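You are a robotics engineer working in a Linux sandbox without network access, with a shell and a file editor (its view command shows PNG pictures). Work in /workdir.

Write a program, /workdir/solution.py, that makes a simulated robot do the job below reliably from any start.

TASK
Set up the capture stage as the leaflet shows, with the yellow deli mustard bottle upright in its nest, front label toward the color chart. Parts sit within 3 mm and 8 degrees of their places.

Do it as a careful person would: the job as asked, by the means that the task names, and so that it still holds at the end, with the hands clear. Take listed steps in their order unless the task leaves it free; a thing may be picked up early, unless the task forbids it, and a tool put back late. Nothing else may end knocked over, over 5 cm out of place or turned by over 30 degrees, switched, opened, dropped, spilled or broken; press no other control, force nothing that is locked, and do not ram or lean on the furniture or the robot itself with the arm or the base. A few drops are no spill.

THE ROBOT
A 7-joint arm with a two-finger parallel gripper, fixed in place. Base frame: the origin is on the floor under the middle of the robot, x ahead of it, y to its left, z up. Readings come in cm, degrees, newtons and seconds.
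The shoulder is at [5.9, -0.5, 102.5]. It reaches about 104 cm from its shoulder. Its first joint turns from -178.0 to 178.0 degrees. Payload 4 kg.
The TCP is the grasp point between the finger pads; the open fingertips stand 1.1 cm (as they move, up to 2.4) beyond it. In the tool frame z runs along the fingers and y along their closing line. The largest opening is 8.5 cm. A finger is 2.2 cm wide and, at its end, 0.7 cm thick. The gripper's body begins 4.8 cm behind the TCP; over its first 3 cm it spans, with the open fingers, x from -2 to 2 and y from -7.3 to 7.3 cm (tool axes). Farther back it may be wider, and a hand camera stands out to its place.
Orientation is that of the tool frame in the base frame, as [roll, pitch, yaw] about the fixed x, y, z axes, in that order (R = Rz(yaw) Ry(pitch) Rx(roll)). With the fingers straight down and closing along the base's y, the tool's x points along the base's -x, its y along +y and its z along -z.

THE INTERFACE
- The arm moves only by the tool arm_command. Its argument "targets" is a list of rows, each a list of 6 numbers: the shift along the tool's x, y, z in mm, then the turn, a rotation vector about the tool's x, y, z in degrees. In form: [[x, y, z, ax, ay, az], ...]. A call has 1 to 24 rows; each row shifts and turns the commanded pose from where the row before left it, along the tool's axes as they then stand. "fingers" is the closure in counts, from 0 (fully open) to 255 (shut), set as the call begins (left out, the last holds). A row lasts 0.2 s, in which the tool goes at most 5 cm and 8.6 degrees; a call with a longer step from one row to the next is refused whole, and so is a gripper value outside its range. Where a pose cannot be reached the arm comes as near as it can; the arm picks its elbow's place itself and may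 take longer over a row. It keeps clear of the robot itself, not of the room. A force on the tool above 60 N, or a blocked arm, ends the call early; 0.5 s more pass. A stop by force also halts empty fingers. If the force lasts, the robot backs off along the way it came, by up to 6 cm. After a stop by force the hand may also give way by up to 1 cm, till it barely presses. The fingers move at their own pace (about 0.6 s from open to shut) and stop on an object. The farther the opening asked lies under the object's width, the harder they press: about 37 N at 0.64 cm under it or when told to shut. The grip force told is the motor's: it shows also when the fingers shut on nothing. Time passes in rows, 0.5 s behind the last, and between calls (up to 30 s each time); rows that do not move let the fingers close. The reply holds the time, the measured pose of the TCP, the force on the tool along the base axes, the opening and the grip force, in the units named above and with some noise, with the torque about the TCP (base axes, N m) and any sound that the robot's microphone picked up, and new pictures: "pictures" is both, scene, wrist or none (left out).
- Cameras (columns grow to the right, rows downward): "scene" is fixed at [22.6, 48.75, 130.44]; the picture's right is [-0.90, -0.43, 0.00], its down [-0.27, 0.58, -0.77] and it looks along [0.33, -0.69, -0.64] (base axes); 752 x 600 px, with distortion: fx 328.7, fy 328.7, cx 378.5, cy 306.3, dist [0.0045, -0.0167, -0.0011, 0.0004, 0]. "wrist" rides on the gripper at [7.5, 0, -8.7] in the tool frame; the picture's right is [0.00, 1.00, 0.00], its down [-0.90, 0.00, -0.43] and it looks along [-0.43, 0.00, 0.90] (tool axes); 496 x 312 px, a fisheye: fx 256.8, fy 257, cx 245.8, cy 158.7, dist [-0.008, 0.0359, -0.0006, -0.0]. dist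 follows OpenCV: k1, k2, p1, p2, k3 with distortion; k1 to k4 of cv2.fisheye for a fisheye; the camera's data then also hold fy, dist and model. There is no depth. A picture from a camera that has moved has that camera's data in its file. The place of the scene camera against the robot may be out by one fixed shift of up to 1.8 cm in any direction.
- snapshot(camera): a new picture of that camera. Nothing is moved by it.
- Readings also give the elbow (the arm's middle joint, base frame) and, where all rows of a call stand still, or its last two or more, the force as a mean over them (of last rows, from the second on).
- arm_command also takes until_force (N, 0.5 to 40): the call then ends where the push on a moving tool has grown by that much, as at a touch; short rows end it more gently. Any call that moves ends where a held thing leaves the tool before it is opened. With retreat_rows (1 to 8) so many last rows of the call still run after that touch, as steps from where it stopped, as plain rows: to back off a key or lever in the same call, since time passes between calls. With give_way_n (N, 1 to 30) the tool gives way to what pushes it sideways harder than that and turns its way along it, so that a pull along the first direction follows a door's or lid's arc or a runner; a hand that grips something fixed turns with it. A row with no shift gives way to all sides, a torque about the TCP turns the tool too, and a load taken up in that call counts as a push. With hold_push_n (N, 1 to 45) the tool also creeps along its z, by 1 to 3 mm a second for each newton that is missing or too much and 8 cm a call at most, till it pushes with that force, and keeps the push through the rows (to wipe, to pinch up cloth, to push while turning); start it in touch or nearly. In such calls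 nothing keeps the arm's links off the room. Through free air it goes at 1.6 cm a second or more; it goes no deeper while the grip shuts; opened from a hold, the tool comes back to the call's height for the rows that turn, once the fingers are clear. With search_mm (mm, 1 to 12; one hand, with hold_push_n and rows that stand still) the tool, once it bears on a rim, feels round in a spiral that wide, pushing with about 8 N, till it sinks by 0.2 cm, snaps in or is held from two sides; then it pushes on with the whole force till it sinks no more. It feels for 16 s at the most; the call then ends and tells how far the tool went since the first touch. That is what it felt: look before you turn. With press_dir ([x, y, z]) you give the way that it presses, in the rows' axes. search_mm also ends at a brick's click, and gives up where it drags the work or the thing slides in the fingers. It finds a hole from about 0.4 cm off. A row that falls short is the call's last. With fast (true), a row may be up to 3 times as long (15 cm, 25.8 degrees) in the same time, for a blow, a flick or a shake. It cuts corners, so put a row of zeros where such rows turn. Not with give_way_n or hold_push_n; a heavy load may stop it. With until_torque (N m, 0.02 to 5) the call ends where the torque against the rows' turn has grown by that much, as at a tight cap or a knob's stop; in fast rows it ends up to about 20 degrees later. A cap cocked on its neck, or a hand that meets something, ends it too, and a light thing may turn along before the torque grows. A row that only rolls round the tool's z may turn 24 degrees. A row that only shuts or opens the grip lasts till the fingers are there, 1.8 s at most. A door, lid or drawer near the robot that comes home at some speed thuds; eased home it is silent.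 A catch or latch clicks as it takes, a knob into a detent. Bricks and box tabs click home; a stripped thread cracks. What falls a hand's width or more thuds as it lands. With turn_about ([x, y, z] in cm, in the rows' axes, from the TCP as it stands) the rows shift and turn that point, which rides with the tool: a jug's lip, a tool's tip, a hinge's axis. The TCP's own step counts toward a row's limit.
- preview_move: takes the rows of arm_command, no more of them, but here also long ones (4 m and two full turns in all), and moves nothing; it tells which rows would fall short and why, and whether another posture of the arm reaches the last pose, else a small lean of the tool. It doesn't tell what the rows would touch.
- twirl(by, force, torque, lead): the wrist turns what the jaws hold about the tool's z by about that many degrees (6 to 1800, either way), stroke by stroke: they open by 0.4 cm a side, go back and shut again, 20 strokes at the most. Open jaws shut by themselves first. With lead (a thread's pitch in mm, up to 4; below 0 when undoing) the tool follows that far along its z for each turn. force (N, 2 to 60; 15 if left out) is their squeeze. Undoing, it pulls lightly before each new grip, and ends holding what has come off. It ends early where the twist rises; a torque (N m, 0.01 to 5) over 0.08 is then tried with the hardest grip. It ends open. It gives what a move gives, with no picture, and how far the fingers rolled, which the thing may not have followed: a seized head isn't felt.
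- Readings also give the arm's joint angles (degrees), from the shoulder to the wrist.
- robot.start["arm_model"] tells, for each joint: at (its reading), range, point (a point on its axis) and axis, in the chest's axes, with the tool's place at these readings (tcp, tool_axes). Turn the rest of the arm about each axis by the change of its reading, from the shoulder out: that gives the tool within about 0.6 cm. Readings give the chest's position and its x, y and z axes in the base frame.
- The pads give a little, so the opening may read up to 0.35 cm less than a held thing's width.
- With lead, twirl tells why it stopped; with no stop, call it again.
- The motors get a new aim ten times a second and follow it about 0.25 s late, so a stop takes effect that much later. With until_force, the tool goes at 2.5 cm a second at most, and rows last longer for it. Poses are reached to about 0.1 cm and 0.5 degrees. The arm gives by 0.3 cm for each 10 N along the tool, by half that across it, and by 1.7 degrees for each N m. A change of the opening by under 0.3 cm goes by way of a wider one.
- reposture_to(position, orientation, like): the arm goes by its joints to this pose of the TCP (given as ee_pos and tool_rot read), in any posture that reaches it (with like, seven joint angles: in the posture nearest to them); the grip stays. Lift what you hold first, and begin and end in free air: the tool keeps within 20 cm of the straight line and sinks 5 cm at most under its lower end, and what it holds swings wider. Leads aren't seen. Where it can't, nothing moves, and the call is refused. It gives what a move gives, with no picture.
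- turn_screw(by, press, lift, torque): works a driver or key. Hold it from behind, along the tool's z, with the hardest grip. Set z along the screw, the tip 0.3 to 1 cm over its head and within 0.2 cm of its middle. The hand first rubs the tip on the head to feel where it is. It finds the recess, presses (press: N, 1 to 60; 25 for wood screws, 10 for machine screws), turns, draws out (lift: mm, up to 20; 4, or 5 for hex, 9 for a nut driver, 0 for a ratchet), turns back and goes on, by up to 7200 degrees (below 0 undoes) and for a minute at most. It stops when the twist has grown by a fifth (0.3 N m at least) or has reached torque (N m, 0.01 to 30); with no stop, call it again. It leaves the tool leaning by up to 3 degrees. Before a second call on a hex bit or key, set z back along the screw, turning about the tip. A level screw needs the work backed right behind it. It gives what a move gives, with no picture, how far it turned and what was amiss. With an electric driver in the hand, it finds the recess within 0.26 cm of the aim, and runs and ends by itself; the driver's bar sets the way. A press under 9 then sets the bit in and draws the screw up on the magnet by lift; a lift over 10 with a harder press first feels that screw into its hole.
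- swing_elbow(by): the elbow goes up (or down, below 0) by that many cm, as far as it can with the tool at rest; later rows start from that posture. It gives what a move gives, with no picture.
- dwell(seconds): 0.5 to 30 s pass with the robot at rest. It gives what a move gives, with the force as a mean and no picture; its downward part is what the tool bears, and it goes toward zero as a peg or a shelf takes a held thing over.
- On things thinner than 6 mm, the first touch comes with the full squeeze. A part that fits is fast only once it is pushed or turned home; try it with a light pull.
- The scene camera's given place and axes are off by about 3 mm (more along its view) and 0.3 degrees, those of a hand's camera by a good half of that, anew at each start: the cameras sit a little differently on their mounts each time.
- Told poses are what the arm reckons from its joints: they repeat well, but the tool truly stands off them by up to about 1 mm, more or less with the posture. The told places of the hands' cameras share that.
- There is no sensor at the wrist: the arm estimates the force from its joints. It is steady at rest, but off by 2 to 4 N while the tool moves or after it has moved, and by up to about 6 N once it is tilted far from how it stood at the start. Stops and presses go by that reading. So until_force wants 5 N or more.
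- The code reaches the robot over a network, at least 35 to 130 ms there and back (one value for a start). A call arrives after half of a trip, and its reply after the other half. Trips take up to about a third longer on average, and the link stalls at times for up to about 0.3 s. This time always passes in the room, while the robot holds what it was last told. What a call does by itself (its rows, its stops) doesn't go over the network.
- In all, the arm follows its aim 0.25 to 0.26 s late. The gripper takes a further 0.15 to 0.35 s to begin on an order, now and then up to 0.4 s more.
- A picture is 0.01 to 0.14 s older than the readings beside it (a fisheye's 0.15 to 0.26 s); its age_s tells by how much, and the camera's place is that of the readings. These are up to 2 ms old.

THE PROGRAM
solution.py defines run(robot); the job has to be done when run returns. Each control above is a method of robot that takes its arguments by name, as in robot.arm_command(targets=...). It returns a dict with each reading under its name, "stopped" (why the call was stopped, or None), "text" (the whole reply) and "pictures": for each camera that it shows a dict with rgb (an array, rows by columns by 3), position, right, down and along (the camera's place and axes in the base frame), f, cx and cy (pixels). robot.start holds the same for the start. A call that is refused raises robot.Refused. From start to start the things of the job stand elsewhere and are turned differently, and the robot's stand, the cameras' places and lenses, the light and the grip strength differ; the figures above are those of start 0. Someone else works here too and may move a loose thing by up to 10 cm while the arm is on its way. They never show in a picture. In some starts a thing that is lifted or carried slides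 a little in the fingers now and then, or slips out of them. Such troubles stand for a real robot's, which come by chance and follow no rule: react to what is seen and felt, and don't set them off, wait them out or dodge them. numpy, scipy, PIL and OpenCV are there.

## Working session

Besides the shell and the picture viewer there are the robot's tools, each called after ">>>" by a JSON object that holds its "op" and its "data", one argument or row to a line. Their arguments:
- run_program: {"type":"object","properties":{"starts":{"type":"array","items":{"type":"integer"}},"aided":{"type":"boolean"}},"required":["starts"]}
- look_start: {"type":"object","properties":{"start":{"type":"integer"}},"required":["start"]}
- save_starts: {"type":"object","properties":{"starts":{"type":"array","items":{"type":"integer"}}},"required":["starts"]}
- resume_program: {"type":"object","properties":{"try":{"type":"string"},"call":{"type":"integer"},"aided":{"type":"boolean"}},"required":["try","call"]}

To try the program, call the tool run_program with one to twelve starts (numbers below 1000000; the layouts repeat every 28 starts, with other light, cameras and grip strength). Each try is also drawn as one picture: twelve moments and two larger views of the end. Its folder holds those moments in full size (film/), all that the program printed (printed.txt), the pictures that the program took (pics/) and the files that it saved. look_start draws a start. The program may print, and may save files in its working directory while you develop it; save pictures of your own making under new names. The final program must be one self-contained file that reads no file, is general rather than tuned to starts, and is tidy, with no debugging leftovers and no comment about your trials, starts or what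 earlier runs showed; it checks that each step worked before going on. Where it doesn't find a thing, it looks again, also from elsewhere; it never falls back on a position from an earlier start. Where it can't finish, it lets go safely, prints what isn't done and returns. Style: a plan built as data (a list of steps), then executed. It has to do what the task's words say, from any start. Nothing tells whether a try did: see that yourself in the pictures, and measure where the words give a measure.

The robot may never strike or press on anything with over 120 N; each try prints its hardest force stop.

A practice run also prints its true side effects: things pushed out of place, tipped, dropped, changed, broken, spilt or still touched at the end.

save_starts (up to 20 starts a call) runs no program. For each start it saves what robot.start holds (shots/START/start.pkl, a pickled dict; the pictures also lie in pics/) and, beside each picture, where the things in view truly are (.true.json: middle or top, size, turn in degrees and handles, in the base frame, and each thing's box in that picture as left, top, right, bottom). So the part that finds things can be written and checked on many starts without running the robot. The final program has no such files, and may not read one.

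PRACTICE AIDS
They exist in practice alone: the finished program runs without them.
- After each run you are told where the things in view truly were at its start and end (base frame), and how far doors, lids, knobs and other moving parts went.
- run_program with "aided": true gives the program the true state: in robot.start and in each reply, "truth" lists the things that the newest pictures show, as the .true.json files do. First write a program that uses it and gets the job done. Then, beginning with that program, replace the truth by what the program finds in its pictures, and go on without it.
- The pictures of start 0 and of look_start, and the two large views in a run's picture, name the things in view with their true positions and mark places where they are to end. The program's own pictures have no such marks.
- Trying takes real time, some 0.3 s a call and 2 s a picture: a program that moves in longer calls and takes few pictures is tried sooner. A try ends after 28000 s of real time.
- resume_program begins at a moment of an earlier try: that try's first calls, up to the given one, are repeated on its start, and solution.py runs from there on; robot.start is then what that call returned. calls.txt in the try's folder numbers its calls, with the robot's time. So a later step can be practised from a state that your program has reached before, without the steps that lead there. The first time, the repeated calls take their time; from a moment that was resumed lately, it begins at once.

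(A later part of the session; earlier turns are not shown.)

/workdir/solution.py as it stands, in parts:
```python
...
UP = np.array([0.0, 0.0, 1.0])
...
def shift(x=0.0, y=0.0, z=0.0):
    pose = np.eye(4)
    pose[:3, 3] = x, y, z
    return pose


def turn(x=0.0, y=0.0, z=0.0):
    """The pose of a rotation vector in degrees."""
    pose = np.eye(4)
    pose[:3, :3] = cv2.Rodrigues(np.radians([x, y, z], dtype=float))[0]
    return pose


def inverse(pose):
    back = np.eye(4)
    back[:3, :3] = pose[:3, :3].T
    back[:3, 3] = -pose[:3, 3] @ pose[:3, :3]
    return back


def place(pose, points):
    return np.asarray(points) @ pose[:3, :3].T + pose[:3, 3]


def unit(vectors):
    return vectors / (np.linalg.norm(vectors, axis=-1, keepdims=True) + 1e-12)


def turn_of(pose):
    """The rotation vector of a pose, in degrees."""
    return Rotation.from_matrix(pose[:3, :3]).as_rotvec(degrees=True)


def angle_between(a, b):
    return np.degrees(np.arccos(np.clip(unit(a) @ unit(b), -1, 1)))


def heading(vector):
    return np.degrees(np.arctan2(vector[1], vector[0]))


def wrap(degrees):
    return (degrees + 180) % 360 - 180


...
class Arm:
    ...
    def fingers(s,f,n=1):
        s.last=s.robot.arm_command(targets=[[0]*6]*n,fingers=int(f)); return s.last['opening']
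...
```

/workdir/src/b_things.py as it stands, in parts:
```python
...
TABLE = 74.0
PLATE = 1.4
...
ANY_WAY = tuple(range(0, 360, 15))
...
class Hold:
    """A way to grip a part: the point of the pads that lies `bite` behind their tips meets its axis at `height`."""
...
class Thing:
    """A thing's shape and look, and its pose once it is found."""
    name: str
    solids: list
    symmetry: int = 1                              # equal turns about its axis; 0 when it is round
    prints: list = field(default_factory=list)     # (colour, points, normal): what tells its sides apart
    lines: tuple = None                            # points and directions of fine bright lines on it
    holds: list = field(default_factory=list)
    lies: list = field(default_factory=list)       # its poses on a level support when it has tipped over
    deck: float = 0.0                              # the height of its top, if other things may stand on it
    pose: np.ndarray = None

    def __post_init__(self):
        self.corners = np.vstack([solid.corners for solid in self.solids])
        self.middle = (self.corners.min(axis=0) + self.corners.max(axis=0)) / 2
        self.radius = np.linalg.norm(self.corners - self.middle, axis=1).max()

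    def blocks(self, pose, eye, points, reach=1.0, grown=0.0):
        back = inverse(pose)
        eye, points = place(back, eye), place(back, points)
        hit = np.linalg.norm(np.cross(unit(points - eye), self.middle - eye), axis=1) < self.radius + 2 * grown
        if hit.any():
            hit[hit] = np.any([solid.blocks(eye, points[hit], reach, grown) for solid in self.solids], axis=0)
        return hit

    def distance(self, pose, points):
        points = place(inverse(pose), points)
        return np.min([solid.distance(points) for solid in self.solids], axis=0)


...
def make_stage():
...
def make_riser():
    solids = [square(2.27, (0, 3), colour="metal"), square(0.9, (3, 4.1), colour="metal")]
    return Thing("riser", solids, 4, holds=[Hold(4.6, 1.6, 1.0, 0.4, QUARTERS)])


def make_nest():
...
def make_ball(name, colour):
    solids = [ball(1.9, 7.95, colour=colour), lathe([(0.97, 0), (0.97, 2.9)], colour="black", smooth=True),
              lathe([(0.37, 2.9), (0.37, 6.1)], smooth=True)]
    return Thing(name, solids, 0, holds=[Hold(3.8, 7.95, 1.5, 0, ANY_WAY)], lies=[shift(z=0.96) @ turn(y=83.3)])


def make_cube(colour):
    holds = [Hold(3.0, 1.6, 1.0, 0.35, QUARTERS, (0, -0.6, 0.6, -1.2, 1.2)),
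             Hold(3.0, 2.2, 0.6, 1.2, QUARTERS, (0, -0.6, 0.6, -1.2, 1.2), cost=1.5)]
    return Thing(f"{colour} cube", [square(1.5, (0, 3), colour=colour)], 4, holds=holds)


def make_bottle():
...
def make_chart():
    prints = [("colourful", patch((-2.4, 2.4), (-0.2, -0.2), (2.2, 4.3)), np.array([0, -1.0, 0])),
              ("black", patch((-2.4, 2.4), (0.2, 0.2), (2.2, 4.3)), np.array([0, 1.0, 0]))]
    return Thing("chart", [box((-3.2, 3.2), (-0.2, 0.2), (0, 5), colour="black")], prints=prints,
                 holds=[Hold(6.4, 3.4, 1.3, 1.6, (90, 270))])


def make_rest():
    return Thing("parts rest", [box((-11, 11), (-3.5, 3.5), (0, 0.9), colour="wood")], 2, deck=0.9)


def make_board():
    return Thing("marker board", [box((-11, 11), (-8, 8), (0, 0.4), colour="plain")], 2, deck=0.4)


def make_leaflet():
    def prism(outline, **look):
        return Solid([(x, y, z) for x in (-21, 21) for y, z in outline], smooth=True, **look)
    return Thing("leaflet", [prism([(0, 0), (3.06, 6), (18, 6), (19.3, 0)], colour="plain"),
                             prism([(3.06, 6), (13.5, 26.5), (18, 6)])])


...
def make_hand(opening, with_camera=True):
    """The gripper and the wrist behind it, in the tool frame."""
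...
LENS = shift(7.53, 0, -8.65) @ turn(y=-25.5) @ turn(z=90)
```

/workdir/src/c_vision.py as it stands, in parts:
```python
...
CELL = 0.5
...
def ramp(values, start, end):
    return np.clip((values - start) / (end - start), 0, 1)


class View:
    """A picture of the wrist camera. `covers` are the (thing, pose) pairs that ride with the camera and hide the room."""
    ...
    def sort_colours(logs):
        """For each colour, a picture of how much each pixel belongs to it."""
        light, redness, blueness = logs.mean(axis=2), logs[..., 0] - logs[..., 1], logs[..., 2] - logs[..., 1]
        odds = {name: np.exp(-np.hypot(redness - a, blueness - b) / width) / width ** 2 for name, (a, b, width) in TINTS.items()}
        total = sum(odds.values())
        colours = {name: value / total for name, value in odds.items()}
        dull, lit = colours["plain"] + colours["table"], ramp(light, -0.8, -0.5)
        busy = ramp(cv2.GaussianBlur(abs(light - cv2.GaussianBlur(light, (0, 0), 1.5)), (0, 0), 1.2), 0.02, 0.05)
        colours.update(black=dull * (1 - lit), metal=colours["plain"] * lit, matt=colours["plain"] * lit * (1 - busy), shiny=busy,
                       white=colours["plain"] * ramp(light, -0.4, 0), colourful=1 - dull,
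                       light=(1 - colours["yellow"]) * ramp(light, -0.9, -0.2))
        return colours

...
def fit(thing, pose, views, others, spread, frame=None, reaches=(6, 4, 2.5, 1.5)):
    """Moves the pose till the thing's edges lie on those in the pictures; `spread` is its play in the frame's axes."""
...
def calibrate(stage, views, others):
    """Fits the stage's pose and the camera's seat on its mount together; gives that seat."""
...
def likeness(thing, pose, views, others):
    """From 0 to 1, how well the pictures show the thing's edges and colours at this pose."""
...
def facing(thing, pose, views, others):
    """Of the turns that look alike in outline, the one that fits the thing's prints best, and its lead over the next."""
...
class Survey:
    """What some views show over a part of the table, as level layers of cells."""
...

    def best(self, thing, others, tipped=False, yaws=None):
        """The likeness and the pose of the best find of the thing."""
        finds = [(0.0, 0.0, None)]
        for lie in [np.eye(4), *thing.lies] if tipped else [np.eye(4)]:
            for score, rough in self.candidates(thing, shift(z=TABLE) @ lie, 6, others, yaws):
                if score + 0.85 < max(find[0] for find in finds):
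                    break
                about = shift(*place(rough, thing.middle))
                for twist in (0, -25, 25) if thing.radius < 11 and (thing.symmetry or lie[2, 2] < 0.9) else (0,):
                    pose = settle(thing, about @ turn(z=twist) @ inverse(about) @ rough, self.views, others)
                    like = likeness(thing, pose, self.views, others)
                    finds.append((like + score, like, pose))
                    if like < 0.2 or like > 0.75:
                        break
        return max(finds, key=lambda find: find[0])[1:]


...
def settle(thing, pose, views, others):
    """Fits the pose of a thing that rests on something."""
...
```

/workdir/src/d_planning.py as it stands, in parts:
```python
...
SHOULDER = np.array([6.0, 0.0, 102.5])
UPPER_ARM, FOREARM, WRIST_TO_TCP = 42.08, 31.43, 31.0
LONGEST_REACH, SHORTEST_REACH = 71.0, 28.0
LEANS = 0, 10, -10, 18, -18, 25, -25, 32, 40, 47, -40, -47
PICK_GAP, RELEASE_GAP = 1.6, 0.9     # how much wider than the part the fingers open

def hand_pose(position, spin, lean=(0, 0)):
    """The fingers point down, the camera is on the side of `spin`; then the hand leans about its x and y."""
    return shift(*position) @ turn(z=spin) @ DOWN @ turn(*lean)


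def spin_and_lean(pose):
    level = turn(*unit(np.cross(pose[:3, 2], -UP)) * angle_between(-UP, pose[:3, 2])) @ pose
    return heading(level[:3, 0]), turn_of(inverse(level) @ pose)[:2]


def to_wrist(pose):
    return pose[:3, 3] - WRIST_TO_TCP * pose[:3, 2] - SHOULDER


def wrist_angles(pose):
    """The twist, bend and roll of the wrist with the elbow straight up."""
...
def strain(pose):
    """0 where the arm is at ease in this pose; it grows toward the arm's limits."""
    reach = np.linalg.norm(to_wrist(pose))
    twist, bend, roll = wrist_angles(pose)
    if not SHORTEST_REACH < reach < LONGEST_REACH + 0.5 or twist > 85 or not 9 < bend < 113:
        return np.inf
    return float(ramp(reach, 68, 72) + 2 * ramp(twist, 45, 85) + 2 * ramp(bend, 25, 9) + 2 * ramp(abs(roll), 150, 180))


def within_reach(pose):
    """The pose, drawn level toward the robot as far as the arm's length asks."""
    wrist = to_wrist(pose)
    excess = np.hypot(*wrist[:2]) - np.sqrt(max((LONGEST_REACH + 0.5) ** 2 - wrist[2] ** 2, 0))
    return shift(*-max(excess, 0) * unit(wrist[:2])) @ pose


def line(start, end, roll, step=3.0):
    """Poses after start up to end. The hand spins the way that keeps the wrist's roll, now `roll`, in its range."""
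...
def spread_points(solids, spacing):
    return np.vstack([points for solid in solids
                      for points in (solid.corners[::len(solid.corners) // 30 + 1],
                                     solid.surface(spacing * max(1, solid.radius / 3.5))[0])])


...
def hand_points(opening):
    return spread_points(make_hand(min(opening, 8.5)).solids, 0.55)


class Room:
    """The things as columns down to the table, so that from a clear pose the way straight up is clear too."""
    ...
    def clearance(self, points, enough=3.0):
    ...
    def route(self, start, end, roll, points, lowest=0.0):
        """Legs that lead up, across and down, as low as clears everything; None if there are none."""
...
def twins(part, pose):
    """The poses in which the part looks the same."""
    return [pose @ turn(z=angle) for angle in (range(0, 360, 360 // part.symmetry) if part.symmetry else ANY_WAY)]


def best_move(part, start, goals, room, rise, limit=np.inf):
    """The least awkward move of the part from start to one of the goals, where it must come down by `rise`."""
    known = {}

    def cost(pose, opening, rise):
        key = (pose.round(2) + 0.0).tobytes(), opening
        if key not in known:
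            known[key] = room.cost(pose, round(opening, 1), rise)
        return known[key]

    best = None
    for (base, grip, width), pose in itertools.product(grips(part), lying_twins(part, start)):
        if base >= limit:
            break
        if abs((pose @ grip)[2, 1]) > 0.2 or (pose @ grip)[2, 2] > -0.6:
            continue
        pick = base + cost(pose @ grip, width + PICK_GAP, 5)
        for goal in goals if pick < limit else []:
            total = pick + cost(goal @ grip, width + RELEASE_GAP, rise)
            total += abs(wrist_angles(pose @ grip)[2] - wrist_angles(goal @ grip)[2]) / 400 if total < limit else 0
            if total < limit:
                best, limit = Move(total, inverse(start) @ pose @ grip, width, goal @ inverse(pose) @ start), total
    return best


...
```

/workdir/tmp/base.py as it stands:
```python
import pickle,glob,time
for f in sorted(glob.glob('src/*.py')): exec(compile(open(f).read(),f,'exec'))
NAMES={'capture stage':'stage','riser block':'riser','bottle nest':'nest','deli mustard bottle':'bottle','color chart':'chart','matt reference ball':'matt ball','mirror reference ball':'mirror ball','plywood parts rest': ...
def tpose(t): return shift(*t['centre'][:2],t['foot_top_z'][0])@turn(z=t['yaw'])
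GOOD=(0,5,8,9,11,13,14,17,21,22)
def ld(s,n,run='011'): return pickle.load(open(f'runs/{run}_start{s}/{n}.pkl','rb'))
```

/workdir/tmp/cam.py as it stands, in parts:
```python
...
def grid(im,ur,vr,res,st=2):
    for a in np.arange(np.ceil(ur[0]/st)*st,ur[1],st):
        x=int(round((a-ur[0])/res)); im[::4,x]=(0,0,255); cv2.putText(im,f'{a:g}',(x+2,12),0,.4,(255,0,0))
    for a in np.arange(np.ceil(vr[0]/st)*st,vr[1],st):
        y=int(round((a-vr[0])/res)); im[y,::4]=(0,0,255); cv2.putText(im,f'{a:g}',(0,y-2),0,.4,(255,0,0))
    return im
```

```bash
cd /workdir
python3 - <<'E'
s=open('src/b_things.py').read()
s=s.replace("cost=1.5)]","cost=1.5),\n             Hold(4.2, 1.7, 1.0, 0.5, (45, 135, 225, 315), (0, -0.3, 0.3), cost=2)]")
s=s.replace('''(0, 5), colour="black")], prints=prints,
                 holds=[Hold(6.4, 3.4, 1.3, 1.6, (90, 270))])''','''(0, 5), colour="ink")], prints=prints,
                 holds=[Hold(6.4, 3.4, 1.3, 1.6, (90, 270), (0, -0.5, 0.5))])''')
open('src/b_things.py','w').write(s)
s=open('src/c_vision.py').read()
s=s.replace('''colourful=1 - dull,
''','''colourful=1 - dull,
                       ink=1 - colours["table"] * lit - colours["wood"],
''').replace('''white=colours["plain"] * ramp''','''white=colours["plain"] * ramp''')
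open('src/c_vision.py','w').write(s)
s=open('src/d_planning.py').read()
s=s.replace("LEANS = 0, 10, -10,","LEANS = 0, 5, -5, 10, -10,").replace("PICK_GAP, RELEASE_GAP = 1.6, 0.9 ","PICK_GAP, RELEASE_GAP = 1.6, 0.8 ")
s=s.replace("LONGEST_REACH, SHORTEST_REACH = 71.0, 28.0","LONGEST_REACH, SHORTEST_REACH = 72.3, 28.0").replace("LONGEST_REACH + 0.5 or","LONGEST_REACH or").replace("(LONGEST_REACH + 0.5) ** 2","LONGEST_REACH ** 2").replace("ramp(reach, 68, 72)","2 * ramp(reach, 68, 72)")
s=s.replace("RELEASE_GAP = 1.6, 0.8     # how much wider than the part the fingers open","RELEASE_GAP = 1.6, 0.8     # how much wider than the part the fingers open\nAPPROACH = 5.0                       # the hand comes straight down to a part from this height")
s=s.replace("width + PICK_GAP, 5)","width + PICK_GAP, APPROACH)")
open('src/d_planning.py','w').write(s)
E
python3 tmp/t3.py
cat > src/e_arm.py <<'E'


# ---------------------------------------------------------------- the arm

class Trouble(Exception):
    """Something did not go as planned."""


class Slipped(Trouble):
    """The part has left the fingers."""


class Arm:
    """Every move starts from the measured pose, so that what the joints lag behind does not add up."""

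    def __init__(self, robot):
        self.robot, self.reading = robot, robot.start
        self.width = None                          # of what the fingers hold

    @property
    def pose(self):
        pose = shift(*self.reading["ee_pos"])
        pose[:3, :3] = Rotation.from_euler("xyz", self.reading["tool_rot"], degrees=True).as_matrix()
        return pose

    @property
    def opening(self):
        return self.reading["opening"]

    @property
    def roll(self):
        """The wrist's roll as it would be with the elbow straight up, counted on past half a turn."""
        joint = self.reading["joint angles"][6]
        return joint + wrap(wrist_angles(self.pose)[2] - joint)

    def command(self, rows, **options):
        self.reading = self.robot.arm_command(targets=[[float(value) for value in row] for row in rows], **options)
        if self.width and self.opening < self.width - 0.7:
            self.width = None
            raise Slipped("it slipped in the fingers")

    def follow(self, poses, **options):
        """Moves through the poses. False if a touch ended the move."""
        steps = [inverse(a) @ b for a, b in zip([self.pose, *poses], poses)]
        rows = [[*step[:3, 3] * 10, *turn_of(step)] for step in steps]
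        for first in range(0, len(rows), 24):
            self.command(rows[first:first + 24], **options)
            if self.reading["stopped"]:
                return False
            left = inverse(self.pose) @ poses[:first + 24][-1]
            if np.linalg.norm(left[:3, 3]) > 2 or np.linalg.norm(turn_of(left)) > 6:
                raise Trouble("the arm fell short of its pose")
        return True

    def go(self, pose, step=3.0):
        self.sweep(line(self.pose, pose, self.roll, step))

    def sweep(self, poses):
        """A move through free air, slowing down at its end."""
        if not self.follow([*poses, poses[-1]]):
            raise Trouble(f"the arm was stopped ({self.reading['stopped']})")

    def feel(self, pose, step, force=9):
        """A slow, straight move that ends at a touch. True if there was none."""
        return self.follow(line(self.pose, pose, self.roll, step), until_force=force)

    def open(self, opening):
        self.width = None
        self.command([[0] * 6], fingers=int(np.clip(30 * (8.5 - opening), 0, 255)))

    def close(self):
        self.command([[0] * 6], fingers=255)
        self.command([[0] * 6])

    def picture(self):
        self.command([[0] * 6], pictures="wrist")
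        return self.reading["pictures"]["wrist"]

    def is_awkward(self):
        _, shoulder, swivel, _, twist, bend, _ = self.reading["joint angles"]
        return shoulder < -25 or abs(swivel) > 45 or abs(twist) > 110 or bend < 0

    def straighten(self, pose):
        """Takes the pose, high above the table, with the elbow straight up."""
        _, bend, roll = wrist_angles(pose)
        self.reading = self.robot.reposture_to(
            position=pose[:3, 3].tolist(), orientation=Rotation.from_matrix(pose[:3, :3]).as_euler("xyz", degrees=True).tolist(),
            like=[float(heading(to_wrist(pose))), 5.0, 0.0, 100.0, 0.0, float(bend), float(roll)])
E
cat > src/f_job.py <<'E'


# ---------------------------------------------------------------- the job

@dataclass
class Step:
    """A part, the place of its origin on the stage, and how far it slides down into that place."""
    part: str
    place: tuple
    depth: float


# The stage's x runs to the right and its y to the back, as seen from the arrow at its front.
PLAN = [Step("riser", (0, -0.5, PLATE), 1.2),
        Step("nest", (0, -0.5, PLATE + 3), 1.15),
        Step("matt ball", (-7.8, 8, PLATE), 1.7),
        Step("mirror ball", (7.8, 8, PLATE), 1.7),
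        Step("orange cube", (-7.8, 2, PLATE), 1.1),
        Step("blue cube", (7.8, 2, PLATE), 1.1),
        Step("green cube", (7.8, -7.8, PLATE), 1.1),
        Step("red cube", (-7.8, -7.8, PLATE), 1.1),
        Step("bottle", (0, -0.5, PLATE + 4.6), 1.5),
        Step("chart", (0, -7.8, PLATE), 1.0)]

HIGH = 107.0
HOME = hand_pose((46, 14, HIGH), 10, (0, 28))
# (ahead, left, lean) of the hand, from the stage's middle, for a first and for a second look over the table
ROUNDS = [[(-16, 32, 25), (-6, 20, 42), (-6, -20, 42), (-16, -32, 25), (-16, 0, 25)],
          [(-14, -18, 15), (-2, -34, 35), (-2, 0, 35), (-2, 36, 35), (-14, 46, 20), (-14, 18, 15)]]
FOUND = 0.5                                        # the likeness at which a thing counts as seen
NUDGES = [(0, 0), (0, 0), *((radius * np.cos(angle), radius * np.sin(angle))
                            for radius, first in ((0.18, 0), (0.33, 0.5)) for angle in first + np.arange(6) * np.pi / 3)]


def gap(thing, a, b):
    """How far apart two poses of the thing are, in cm and in degrees."""
    apart = np.linalg.norm(place(a, thing.middle) - place(b, thing.middle))
    if not thing.symmetry:
        return apart, angle_between(a[:3, 2], b[:3, 2])
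    return apart, min(np.linalg.norm(turn_of(inverse(a) @ twin)) for twin in twins(thing, b))


class Job:
    def __init__(self, robot):
        self.arm = Arm(robot)
        things = [make_stage(), make_leaflet(), make_board(), make_rest(), make_bottle(), make_chart(),
                  *map(make_cube, ("red", "green", "blue", "orange")), make_nest(), make_riser(),
                  make_ball("matt ball", "matt"), make_ball("mirror ball", "shiny")]
        self.things = {thing.name: thing for thing in things}
        self.stage = self.things["stage"]
        self.mount, self.table_colour, self.table = np.eye(4), None, None
        self.held = self.grip = None               # the part in the hand, and the hand's pose in its frame
        self.seated = set()
        self.rounds = itertools.cycle(ROUNDS)

    def others(self, *but):
        return [thing for thing in self.things.values() if thing.pose is not None and thing not in (*but, self.held)]

    # -------- getting about

    def travel(self, pose):
        """Goes up, across and down to the pose, clear of everything."""
        points, lowest = hand_points(round(self.arm.opening, 1)), 0.0
        if self.held:
            points = np.vstack([points, place(inverse(self.grip), spread_points(self.held.solids, 0.8))])
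        elif np.linalg.norm(pose[:2, 3] - self.arm.pose[:2, 3]) > 12:
            lowest = TABLE + 14
        legs = Room(self.others()).route(self.arm.pose, pose, self.arm.roll, points, lowest)
        if legs is None:
            raise Trouble("there is no clear way")
        for leg in legs:
            if not np.allclose(leg[-1], self.arm.pose, atol=0.03):
                self.arm.sweep(leg)

    def rise(self):
        """Lifts the empty hand high above everything and brings the arm into an easy posture."""
        start = self.arm.pose
        self.arm.sweep([within_reach(pose) for pose in line(start, shift(z=max(0, HIGH - start[2, 3])) @ start, self.arm.roll)])
        if self.arm.is_awkward() or abs(self.arm.roll) > 175:
            self.arm.straighten(HOME)

    # -------- looking

    def look(self):
        picture = self.arm.picture()
        covers = [(make_hand(round(self.arm.opening, 1), False), self.arm.pose)]
        if self.held:
            covers.append((self.held, self.arm.pose @ inverse(self.grip)))
        return View(picture, self.mount, covers, self.table_colour)

    def look_at(self, point, side=None, unlike=(), distance=26):
        """A look at the point from a free place: from the given side or its opposite, and unlike the earlier views."""
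        room, options = Room(self.others()), []
        for spin, lean in itertools.product(range(0, 360, 20), (-15, 0, 12, 25, 40, 55)):
            hand = hand_pose((0, 0, 0), spin, (0, lean))
            ray = (hand @ LENS @ turn(x=8))[:3, 2]
            eye = point - distance * ray
            pose = shift(*eye - (hand @ LENS)[:3, 3]) @ hand
            cost = strain(pose) + abs(wrap(spin - spin_and_lean(self.arm.pose)[0])) / 200 + abs(lean - 12) / 60
            cost += 0 if side is None else -6 * abs(ray @ side)
            cost += sum(4 * ramp(angle_between(ray, point - view.eye), 45, 0) for view in unlike)
            cost += 5 * any(thing.blocks(thing.pose, eye, (point - 5 * ray)[None], 1.0, 1.0)[0] for thing in self.others())
            options.append((cost, pose))
        for cost, pose in sorted(options, key=lambda option: option[0]):
            if cost < np.inf and room.clearance(place(pose, hand_points(8.5))) > 2.5:
                self.travel(pose)
                return self.look()
        raise Trouble("there is no free place to look from")

    def look_round(self):
        """Pictures of the whole table from high up; each round is taken from other places than the last."""
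        self.rise()
        middle = HOME[:3, 3] + [14, 0, 0] if self.stage.pose is None else self.stage.pose[:3, 3]
        views = []
        for ahead, left, lean in next(self.rounds):
            position = middle[0] + ahead, middle[1] + left, HIGH
            self.arm.go(within_reach(hand_pose(position, heading(position) / 2, (0, lean))))
            views.append(self.look())
        return views

    def search(self, thing, survey):
        """Seeks the thing in the survey's views and notes where it is. False if it is not there."""
        others, rest = self.others(thing), self.things["parts rest"].pose
        finds = [survey.best(thing, others, np.arange(-130, -49, 4) if thing.name == "leaflet" else None)]
        if thing.name == "chart" and rest is not None:
            for end in (-6, 6):
                pose = settle(thing, rest @ shift(end, 0, 0.9), survey.views, others)
                finds.append((likeness(thing, pose, survey.views, others) + 0.15, pose))
        like, pose = max(finds, key=lambda find: find[0])
        if like < (0.35 if thing.deck else FOUND):
            return False
        thing.pose = pose
        if thing.prints:
            thing.pose, thing.lead = facing(thing, pose, survey.views, others)
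        return True

    def take_stock(self):
        """Finds all the things, and calibrates the camera on the stage's grid."""
        self.rise()
        self.arm.straighten(HOME)
        views = [self.look()]
        self.search(self.stage, Survey(views))
        for _ in ROUNDS:
            views += self.look_round()
            self.table = Survey(views)
            for thing in self.things.values():
                if thing.pose is None or thing is self.stage:
                    self.search(thing, self.table)
            if all(thing.pose is not None for thing in self.things.values()):
                break
        if self.stage.pose is None:
            raise Trouble("the stage is not to be seen")
        self.table_colour = np.median([view.table_colour for view in views], axis=0)
        middle = place(self.stage.pose, PLATE * UP)
        for spin in (95, -95):
            self.travel(hand_pose((*middle[:2] - 4 * unit(middle[:2]), TABLE + 23), heading(middle) + spin, (0, 5)))
            views.append(self.look())
        self.mount = calibrate(self.stage, views, self.others(self.stage))
        self.stage.pose, _ = facing(self.stage, self.stage.pose, views, self.others(self.stage))
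        for thing in self.others(self.stage):
            thing.pose = settle(thing, thing.pose, views, self.others(thing))

    def confirm(self, part, views):
        """Measures the part anew, where it was or nearby. False if the views do not show it."""
        others = self.others(part)
        pose = settle(part, part.pose, views, others)
        like = likeness(part, pose, views, others)
        if like < FOUND + 0.15:
            x, y, _ = place(part.pose, part.middle)
            other_like, other_pose = Survey(views, ((x - 16, x + 16), (y - 16, y + 16))).best(part, others)
            if other_like > max(like + 0.1, FOUND):
                like, pose = other_like, other_pose
                if part.prints:
                    pose, part.lead = facing(part, pose, views, others)
        if like > FOUND:
            part.pose = pose
        return like > FOUND

    def find(self, part):
        """Looks for a part that is not where it was thought to be: first round that place, then all over the table."""
        if part.pose is not None:
            views = []
            for _ in range(2):
                views.append(self.look_at(place(part.pose, part.middle), unlike=views, distance=32))
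                if self.confirm(part, views):
                    return
        part.pose = None
        for _ in ROUNDS:
            if self.search(part, Survey(self.look_round())):
                return
        raise Trouble("it is not to be seen")

    def read_prints(self, part):
        """Makes sure which way the part's printed side faces."""
        views = []
        while part.prints and part.lead < 0.3:
            if len(views) == 3:
                raise Trouble("its front cannot be told from its back")
            views.append(self.look_at(place(part.pose, part.middle), part.pose[:3, 1], views))
            if not self.confirm(part, views):
                self.find(part)
                views = []
                continue
            part.pose, part.lead = facing(part, part.pose, views, self.others(part))

    def measure_grip(self, view):
        """Measures how the part sits in the fingers."""
        part, hand = self.held, self.arm.pose
        pose, pads = hand @ inverse(self.grip), hand @ shift(z=1)
        firm = fit(part, pose, [view], [], np.array([0.3, 0.1, 0.01, 0.3, 1, 2]), pads, (5, 3, 2, 1.5))
        slid = fit(part, pose, [view], [], np.array([1, 0.1, 1, 0.5, 8, 2]), pads, (14, 10, 7, 4, 2.5, 1.5))
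        firm_like, slid_like = (likeness(part, pose, [view], []) for pose in (firm, slid))
        pose = slid if slid_like > firm_like + 0.08 else firm
        if max(firm_like, slid_like) > 0.3:
            self.grip = inverse(pose) @ hand
            view.covers[-1] = part, pose
        return max(firm_like, slid_like) > 0.3

    def measure_stage(self, view):
        pose = fit(self.stage, self.stage.pose, [view], self.others(self.stage), np.array([0.2, 0.2, 0.02, 0, 0, 1]), reaches=(6, 4, 2.5, 1.5))
        for part in self.seated:
            part.pose = pose @ inverse(self.stage.pose) @ part.pose
        self.stage.pose = pose

    def sits(self, step, views):
        """Whether the views show the step's part in its place."""
        part, goal = self.things[step.part], self.goal(step)
        others = self.others(part)
        pose = fit(part, goal, views, others, np.array([0.5, 0.5, 0.01, 0, 0, 5 if part.symmetry else 0]), reaches=(5, 3, 2, 1.5))
        apart, turned = gap(part, pose, goal)
        return apart < 0.3 and turned < 7 and likeness(part, pose, views, others) > 0.35

    # -------- handling

    def goal(self, step):
        return self.stage.pose @ shift(*step.place)

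    def pick(self, part, move):
        """Takes the part. False if it turned out to be elsewhere, so that the move must be planned anew."""
        planned = part.pose
        self.arm.open(move.width + PICK_GAP)
        self.travel(shift(z=APPROACH) @ planned @ move.grip)
        if not self.confirm(part, [self.look()]):
            self.find(part)
            return False
        apart, turned = gap(part, part.pose, planned)
        if apart > 0.6 or turned > 10:
            return False
        part.pose = min(twins(part, part.pose), key=lambda twin: np.linalg.norm(turn_of(inverse(planned) @ twin)))
        grasp = part.pose @ move.grip
        self.arm.go(shift(z=APPROACH - 0.8) @ grasp)
        if not (self.arm.feel(shift(z=0.8) @ grasp, 0.5) and self.arm.feel(grasp, 0.3)):
            self.arm.go(shift(z=APPROACH) @ self.arm.pose)
            raise Trouble("the fingers met something on their way down")
        self.arm.close()
        if not -0.55 < self.arm.opening - move.width < 0.4:
            self.let_go(max(move.width, self.arm.opening) + PICK_GAP)
            raise Trouble("the fingers did not close on it as they should")
        self.held, self.grip, self.arm.width = part, inverse(part.pose) @ self.arm.pose, self.arm.opening
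        self.seated.discard(part)
        self.arm.go(shift(z=2.5) @ self.arm.pose, 0.7)
        self.measure_grip(self.look())
        return True

    def let_go(self, opening):
        if self.held:
            self.held.pose = self.arm.pose @ inverse(self.grip)
        self.held = None
        self.arm.open(opening)
        self.arm.go(shift(z=2) @ self.arm.pose, 0.7)
        self.arm.go(within_reach(shift(z=APPROACH - 2) @ self.arm.pose))

    def insert(self, step, goal):
        """Lines the held part up over its place by sight and slides it home, feeling for the way if it is blocked."""
        on_stage, hover = inverse(self.stage.pose) @ goal, step.depth + 1.0
        self.travel(shift(z=hover) @ goal @ self.grip)
        for nudge in NUDGES:
            for _ in range(3):
                view = self.look()
                self.measure_grip(view)
                self.measure_stage(view)
                home = shift(*nudge) @ self.stage.pose @ on_stage @ self.grip
                left = inverse(self.arm.pose) @ shift(z=hover) @ home
                if np.linalg.norm(left[:3, 3]) < 0.4 and np.linalg.norm(turn_of(left)) < 3:
                    break
                self.arm.go(shift(z=hover) @ home, 1.0)
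            self.arm.go(shift(z=step.depth + 0.6) @ home, 0.3)
            for height in (step.depth + 0.25, -0.15):
                if not self.arm.feel(shift(z=height) @ home, 0.2):
                    break
            if self.arm.pose[2, 3] - home[2, 3] < 0.35:
                return
            self.arm.go(shift(z=hover) @ home, 0.7)
        raise Trouble("it does not go into its place")

    def set_down(self, goal):
        """Stands the held part on the table and lets go of it."""
        self.travel(shift(z=2) @ goal @ self.grip)
        self.measure_grip(self.look())
        self.arm.go(shift(z=0.8) @ goal @ self.grip, 0.7)
        self.arm.feel(shift(z=-0.4) @ goal @ self.grip, 0.15, 7)
        part = self.held
        self.let_go(self.arm.width + PICK_GAP)
        part.pose = goal
        if not self.confirm(part, [self.look()]):
            self.find(part)

    def free_spots(self, part, avoid):
        """Bare places within easy reach to stand the part on, the best first; `avoid` is a point to keep away from."""
        cells = self.table.cells[::4, ::4].reshape(-1, 3) + TABLE * UP
        bare = ndimage.distance_transform_edt(np.pad(self.table.bare, 1))[1:-1:4, 1:-1:4].ravel() * CELL
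        room = np.min([thing.distance(thing.pose, cells + UP) for thing in self.others(part)], axis=0)
        size = np.linalg.norm(part.corners[:, :2], axis=1).max()
        cost = (8 * ramp(room - size, 10, 2) + 8 * ramp(np.linalg.norm(cells - avoid, axis=1), 32, 15)
                + abs(np.linalg.norm((cells - SHOULDER)[:, :2], axis=1) - 48) / 5 + np.linalg.norm(cells - part.pose[:3, 3], axis=1) / 15)
        spots = []
        for k in np.argsort(cost):
            if min(bare[k], room[k]) > size + 2 and all(np.linalg.norm(cells[k] - spot) > 8 for spot in spots):
                spots.append(cells[k])
        return spots[:4]

    def move_aside(self, part, avoid, goals=None):
        """A move that stands the part on a free spot; with `goals`, so that it is easily brought to them from there."""
        room, best = Room(self.others(part)), None
        for spot in self.free_spots(part, avoid):
            for angle in range(0, 360 // part.symmetry, 30) if part.symmetry else [0]:
                pose = shift(*spot) @ turn(z=angle)
                move = best_move(part, part.pose, twins(part, pose), room, APPROACH, best.cost if best else np.inf)
                onward = move and goals and best_move(part, pose, goals, room, APPROACH, best.cost - move.cost if best else np.inf)
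                if move and (onward or not goals):
                    move.cost += onward.cost if goals else 0
                    best = move
            if best:
                return best
        return None

    def next_move(self, step):
        """What to move next for this step, how, and whether that brings the step's part home."""
        part, rise = self.things[step.part], step.depth + 1.5
        goals = twins(part, self.goal(step))
        direct = best_move(part, part.pose, goals, Room(self.others(part)), rise)
        limit = direct.cost - 9 if direct else np.inf
        if limit > 0:
            loose = [thing for thing in self.others(part, *self.seated) if thing.holds and thing.name != "chart"]
            for thing in loose:
                near = min((part.pose[:3, 3], goals[0][:3, 3]), key=lambda point: np.linalg.norm(point - thing.pose[:3, 3]))
                if np.linalg.norm(near - thing.pose[:3, 3]) < 25 and best_move(part, part.pose, goals, Room(self.others(part, thing)), rise, limit):
                    move = self.move_aside(thing, near)
                    if move:
                        return thing, move, False
            move = self.move_aside(part, self.stage.pose[:3, 3], goals) if part.name != "chart" else None
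            if move and move.cost < limit:
                return part, move, False
        if direct is None:
            raise Trouble("there is no way to grip it and bring it to its place")
        return part, direct, True

    def attempt(self, step):
        """One move toward the step. True when its part is seen to sit in its place."""
        part = self.things[step.part]
        if part.pose is None:
            self.find(part)
        self.read_prints(part)
        moved, move, final = self.next_move(step)
        if not self.pick(moved, move):
            return False
        if not final:
            self.set_down(move.goal)
            return False
        self.insert(step, move.goal)
        self.let_go(move.width + RELEASE_GAP)
        views = [self.look()]
        while not self.sits(step, views):
            if len(views) == 3:
                self.find(part)
                return False
            views.append(self.look_at(place(part.pose, part.middle), unlike=views))
        part.pose = self.goal(step)
        self.seated.add(part)
        return True

    def recover(self):
        """After trouble: stands what is still held on the table, or finds what has slipped out."""
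        part = self.held
        if part and self.arm.width:
            room = Room(self.others())
            part.pose = self.arm.pose @ inverse(self.grip)
            poses = [shift(*spot) @ turn(z=angle) for spot in self.free_spots(part, self.stage.pose[:3, 3]) for angle in ANY_WAY]
            self.set_down(min(poses, key=lambda pose: room.cost(pose @ self.grip, 8.5, APPROACH)))
        elif part:
            self.let_go(8.5)
            x, y, _ = part.pose[:3, 3]
            part.pose = shift(x, y, TABLE) @ turn(z=heading(part.pose[:3, 0]))
            part.lead = 0.0
            self.find(part)
        if self.arm.is_awkward():
            self.rise()

    def carry_out(self, step):
        for _ in range(8):
            try:
                self.recover()
                if self.attempt(step):
                    return True
            except (Trouble, self.arm.robot.Refused) as trouble:
                print(f"{step.part}: {trouble}")
        return False


def run(robot):
    job = Job(robot)
    job.take_stock()
    for step in PLAN:
        if not job.carry_out(step):
            print("Not done:", step.part)
            break
    job.rise()
E
python3 - <<'E'
s=open('/workdir/src/b_things.py').read()
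s=s.replace("    pose: np.ndarray = None\n","    pose: np.ndarray = None\n    lead: float = 0.0                              # how surely its prints have told which way it faces\n")
open('/workdir/src/b_things.py','w').write(s)
s=open('/workdir/src/c_vision.py').read()
s=s.replace("def best(self, thing, others, tipped=False, yaws=None):","def best(self, thing, others, yaws=None):").replace("for lie in [np.eye(4), *thing.lies] if tipped else [np.eye(4)]:","for lie in [np.eye(4), *thing.lies]:")
open('/workdir/src/c_vision.py','w').write(s)
E
cat > tmp/dev.py <<'E'


# ---- development logging
import pickle, time, sys, traceback
NAMES={'capture stage':'stage','riser block':'riser','bottle nest':'nest','deli mustard bottle':'bottle','color chart':'chart','matt reference ball':'matt ball','mirror reference ball':'mirror ball','plywood parts rest':'parts rest','small marker board':'marker board','capture stage leaflet':'leaflet',**{f'{c} marker cube':f'{c} cube' for c in ('red','green','blue','orange')}}
np.set_printoptions(suppress=True,linewidth=200,precision=2)
LOG=open('log.txt','w'); D=dict(n=0,truth={},job=None,calls=0)
def log(*a): print(f"[{D['calls']} {D['job'].arm.reading['t']:.0f}s]",*a,file=LOG,flush=True)
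def terr(t,pose):
    T=D['truth'].get(t.name)
    if T is None or pose is None: return ''
    per=360/max(t.symmetry,1); ey=(heading(pose[:,0])-T['yaw']+per/2)%per-per/2 if t.symmetry else 0
    return f"err {(place(pose,t.middle)-T['centre'])} yaw {ey:.1f} tilt {angle_between(pose[:3,2],UP):.1f}/{T['tilt']}"
def hook(cls,name,after):
    f=getattr(cls,name)
    def g(self,*a,**k):
        try: r=f(self,*a,**k)
        except Exception as e:
            if not getattr(e,'logged',0): log('EXC in',name,repr(e),D['job'].arm.reading['text'][:300].replace('\n',' | ')); e.logged=1
            raise
        after(self,r,*a,**k); return r
    setattr(cls,name,g)
def _look(self,v):
    D['n']+=1; r=self.arm.reading; D['truth']={NAMES.get(t['name'],t['name']):t for t in r.get('truth',[])}
    pickle.dump(dict(pic=v.lens,pose=self.arm.pose,opening=self.arm.opening,truth=D['truth'],mount=self.mount,table=v.table_colour,held=self.held and self.held.name,grip=self.grip,poses={n:t.pose for n,t in self.things.items()},call=D['calls']),open(f"v{D['n']}.pkl",'wb'))
    log('look',D['n'],self.arm.pose[:3,3],'J',np.round(r['joint angles']).astype(int),'op',r['opening'])
hook(Job,'look',_look)
def _cmd(self,r,rows,**k):
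    D['calls']+=1
    if self.reading['stopped'] : log('STOP',self.reading['stopped'],self.pose[:3,3],self.reading['wrist_force'])
    for key in ('sound','sounds'):
        if self.reading.get(key): log('SOUND',self.reading[key])
hook(Arm,'command',_cmd)
def _str(self,r,pose): D['calls']+=1; log('straighten',self.reading['joint angles'])
hook(Arm,'straighten',_str)
hook(Arm,'feel',lambda s,r,pose,*a,**k: log('  feel',r,s.pose[:3,3]-pose[:3,3],turn_of(s.pose@inverse(pose)),'F',s.reading['wrist_force']))
hook(Arm,'close',lambda s,r: log('  closed',s.opening,s.reading['grip_force']))
hook(Job,'search',lambda s,r,t,sv: log('search',t.name,r,t.pose is not None and f"{t.pose[:3,3]} like {likeness(t,t.pose,sv.views,s.others(t)):.2f} lead {t.lead:.2f}"))
hook(Job,'confirm',lambda s,r,t,vs: log('confirm',t.name,r,t.pose[:3,3],f"like {likeness(t,t.pose,vs,s.others(t)):.2f}",terr(t,t.pose)))
hook(Job,'take_stock',lambda s,r: log('mount',s.mount[:3,3],turn_of(s.mount),'stage',s.stage.pose[:3,3],heading(s.stage.pose[:,0])))
def _mg(s,r,v):
    p=s.arm.pose@inverse(s.grip); q=inverse(s.grip)
    log('  grip',r,f"like {likeness(s.held,p,[v],[]):.2f}",'in tool',place(q,s.held.middle),terr(s.held,p))
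hook(Job,'measure_grip',_mg)
hook(Job,'measure_stage',lambda s,r,v: log('  stage',s.stage.pose[:3,3],f'{heading(s.stage.pose[:,0]):.2f}'))
def _nm(s,r,step):
    t,m,final=r; a=spin_and_lean(t.pose@m.grip); b=spin_and_lean(m.goal@m.grip)
    log('MOVE',t.name,final,f'cost {m.cost:.1f} w {m.width} spin {a[0]:.0f}->{b[0]:.0f} lean {a[1]}->{b[1]}',t.pose[:3,3],'->',m.goal[:3,3])
hook(Job,'next_move',_nm)
def _sits(s,r,step,vs):
    t=s.things[step.part]; g=s.goal(step); p=fit(t,g,vs,s.others(t),np.array([0.5,0.5,0.01,0,0,5 if t.symmetry else 0]),reaches=(5,3,2,1.5))
    log('SITS',t.name,r,np.array(gap(t,p,g)),f"like {likeness(t,p,vs,s.others(t)):.2f}",terr(t,g))
hook(Job,'sits',_sits)
hook(Job,'__init__',lambda s,r,robot: D.update(job=s))
_run=run
def run(robot):
    t0=time.process_time()
    try: _run(robot)
    except Exception: traceback.print_exc(file=LOG); print(traceback.format_exc()[-600:])
    log('END cpu',round(time.process_time()-t0)); LOG.close()
E
cat > build.sh <<'E'
#!/bin/bash
cd /workdir; cat src/*.py > solution.py; [ "$1" = dev ] && cat tmp/dev.py >> solution.py; python3 -m py_compile solution.py
E
chmod +x build.sh; ./build.sh dev; wc solution.py
```

```text
0 ora 9 s135 l0|blu 9 s45 l-0|cha 5 s-90 l-10 4
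1 nes 3 s180 l0|ora 9 s135 l-0|blu 9 s180 l40|cha 3 s-90 l-18 3
2 ora 9 s135 l-0|blu 9 s45 l-0|cha 4 s-90 l-10 4
3 ora 10 s-45 l-5|blu 7 s180 l40|cha 6 s-90 l-10 3
4 nes 3 s-0 l0|ora 19 s135 l10|blu 9 s45 l-0|cha 4 s-90 l-10 3
5 nes 3 s0 l-0|ora 9 s135 l5|blu 9 s-135 l-0|gre 3 s180 l25|cha 4 s-90 l-18 4
6 ora 9 s135 l0|blu 7 s180 l40|cha 4 s-90 l-10 3
7 nes 3 s0 l-18|ora 9 s135 l-0|blu 7 s-0 l-40|bot --|cha 4 s-90 l-10 3
8 nes 3 s0 l0|mir --|ora 9 s135 l0|blu --|cha 4 s-90 l-10 2
9 nes 6 s0 l32|ora 9 s135 l-0|blu 10 s180 l32|cha 3 s-90 l-10 2
10 ora 9 s135 l-0|blu 8 s-0 l-40|bot 5 s-135 l25 3
11 ora 10 s135 l5|blu 9 s45 l0|cha 3 s-90 l-10 3
12 nes 3 s0 l0|ora 11 s-45 l-0|blu 12 s180 l32|cha 4 s-90 l-10 3
13 ora --|blu 9 s45 l-0|cha 3 s-90 l-18 2
14 ora 7 s0 l40|blu 9 s-0 l-40|cha 9 s-90 l-5 3
15 ora 9 s135 l-0|blu 9 s-135 l-0|gre 3 s180 l25|bot 4 s-135 l25|cha 3 s-90 l-10 3
16 nes 3 s0 l-5|ora --|blu 8 s180 l40|cha 4 s-90 l-10 3
17 nes 3 s180 l-0|ora 9 s-45 l-5|blu 8 s180 l40|gre 4 s180 l32|bot 5 s-165 l25|cha 4 s-90 l-18 3
18 nes 5 s0 l32|ora 10 s135 l0|blu 7 s180 l40|cha 5 s-90 l-10 3
19 nes 3 s-0 l-0|ora 9 s135 l-0|blu 8 s180 l40|gre 3 s180 l25|cha 4 s-90 l-10 3
20 ora 9 s135 l5|blu 8 s-0 l-40|cha 5 s-90 l-10 3
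21 nes 3 s0 l-0|ora --|blu 12 s45 l5 2
22 nes 3 s0 l-0|ora 9 s135 l-0|blu 8 s180 l40|cha 5 s-90 l-18 3
23 ora 9 s135 l-0|blu 8 s180 l40|cha 4 s-90 l-10 3
24 ora 9 s135 l-0|blu 7 s-0 l-40|cha 4 s-90 l-10 3
25 mir 6 s-0 l-47|ora 9 s-0 l40|blu 8 s180 l40|cha 4 s-90 l-10 3
26 ora 9 s135 l-0|blu 7 s180 l40|cha 4 s-90 l-10 3
27 nes 3 s0 l10|ora 10 s-0 l32|blu 7 s180 l40|cha 5 s-90 l-10 3
 1378  8007 69219 solution.py
```

>>> {"op": "run_program", "data": {
  "starts": [0],
  "aided": true
}}

```text
start 0: the program ran to its end; ended at 272 s after 171 calls; force stops 0; side effects: none; picture: runs/012_start0/film.png
truly, at the start (base frame, cm): capture stage middle [60.0, 11.0, 75.6], turned -88.0 degrees; riser block middle [47.7, -22.8, 76.0], turned 38.0 degrees; bottle nest middle [47.5, -7.9, 75.5], turned -130.0 degrees; deli mustard bottle middle [67.5, 32.7, 83.7], turned -144.0 degrees; red marker cube middle [48.0, 33.0, 75.5], turned 170.0 degrees; green marker cube middle [49.8, 47.1, 75.5], turned 83.0 degrees; blue marker cube middle [48.2, 39.9, 75.5], turned -145.0 degrees; orange marker cube middle [52.1, 27.6, 75.5], turned 80.0 degrees; matt reference ball middle [80.9, -18.0, 78.9], turned 122.0 degrees; mirror reference ball middle [44.8, 14.2, 78.9], turned -104.0 degrees; color chart middle [63.7, -7.4, 77.4], turned -92.0 degrees; plywood parts rest middle [63.5, -13.4, 75.0], turned -92.0 degrees
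truly, at the end (base frame, cm): capture stage middle [60.0, 11.0, 75.6], turned -88.0 degrees; riser block middle [59.6, 11.0, 77.4], turned 92.0 degrees; bottle nest middle [59.6, 11.0, 79.9], turned -88.0 degrees; deli mustard bottle middle [67.5, 32.7, 83.7], turned -144.0 degrees; red marker cube middle [48.0, 33.0, 75.5], turned 170.0 degrees; green marker cube middle [49.8, 47.1, 75.5], turned 83.0 degrees; blue marker cube middle [48.2, 39.9, 75.5], turned -145.0 degrees; orange marker cube middle [52.1, 27.6, 75.5], turned 80.0 degrees; matt reference ball middle [67.7, 19.1, 80.3], turned 153.0 degrees; mirror reference ball middle [68.4, 3.5, 80.3], turned -117.0 degrees; color chart middle [63.7, -7.4, 77.4], turned -92.0 degrees; small marker board middle [68.9, 37.8, 74.2], turned -93.0 degrees
Not done: orange cube
```

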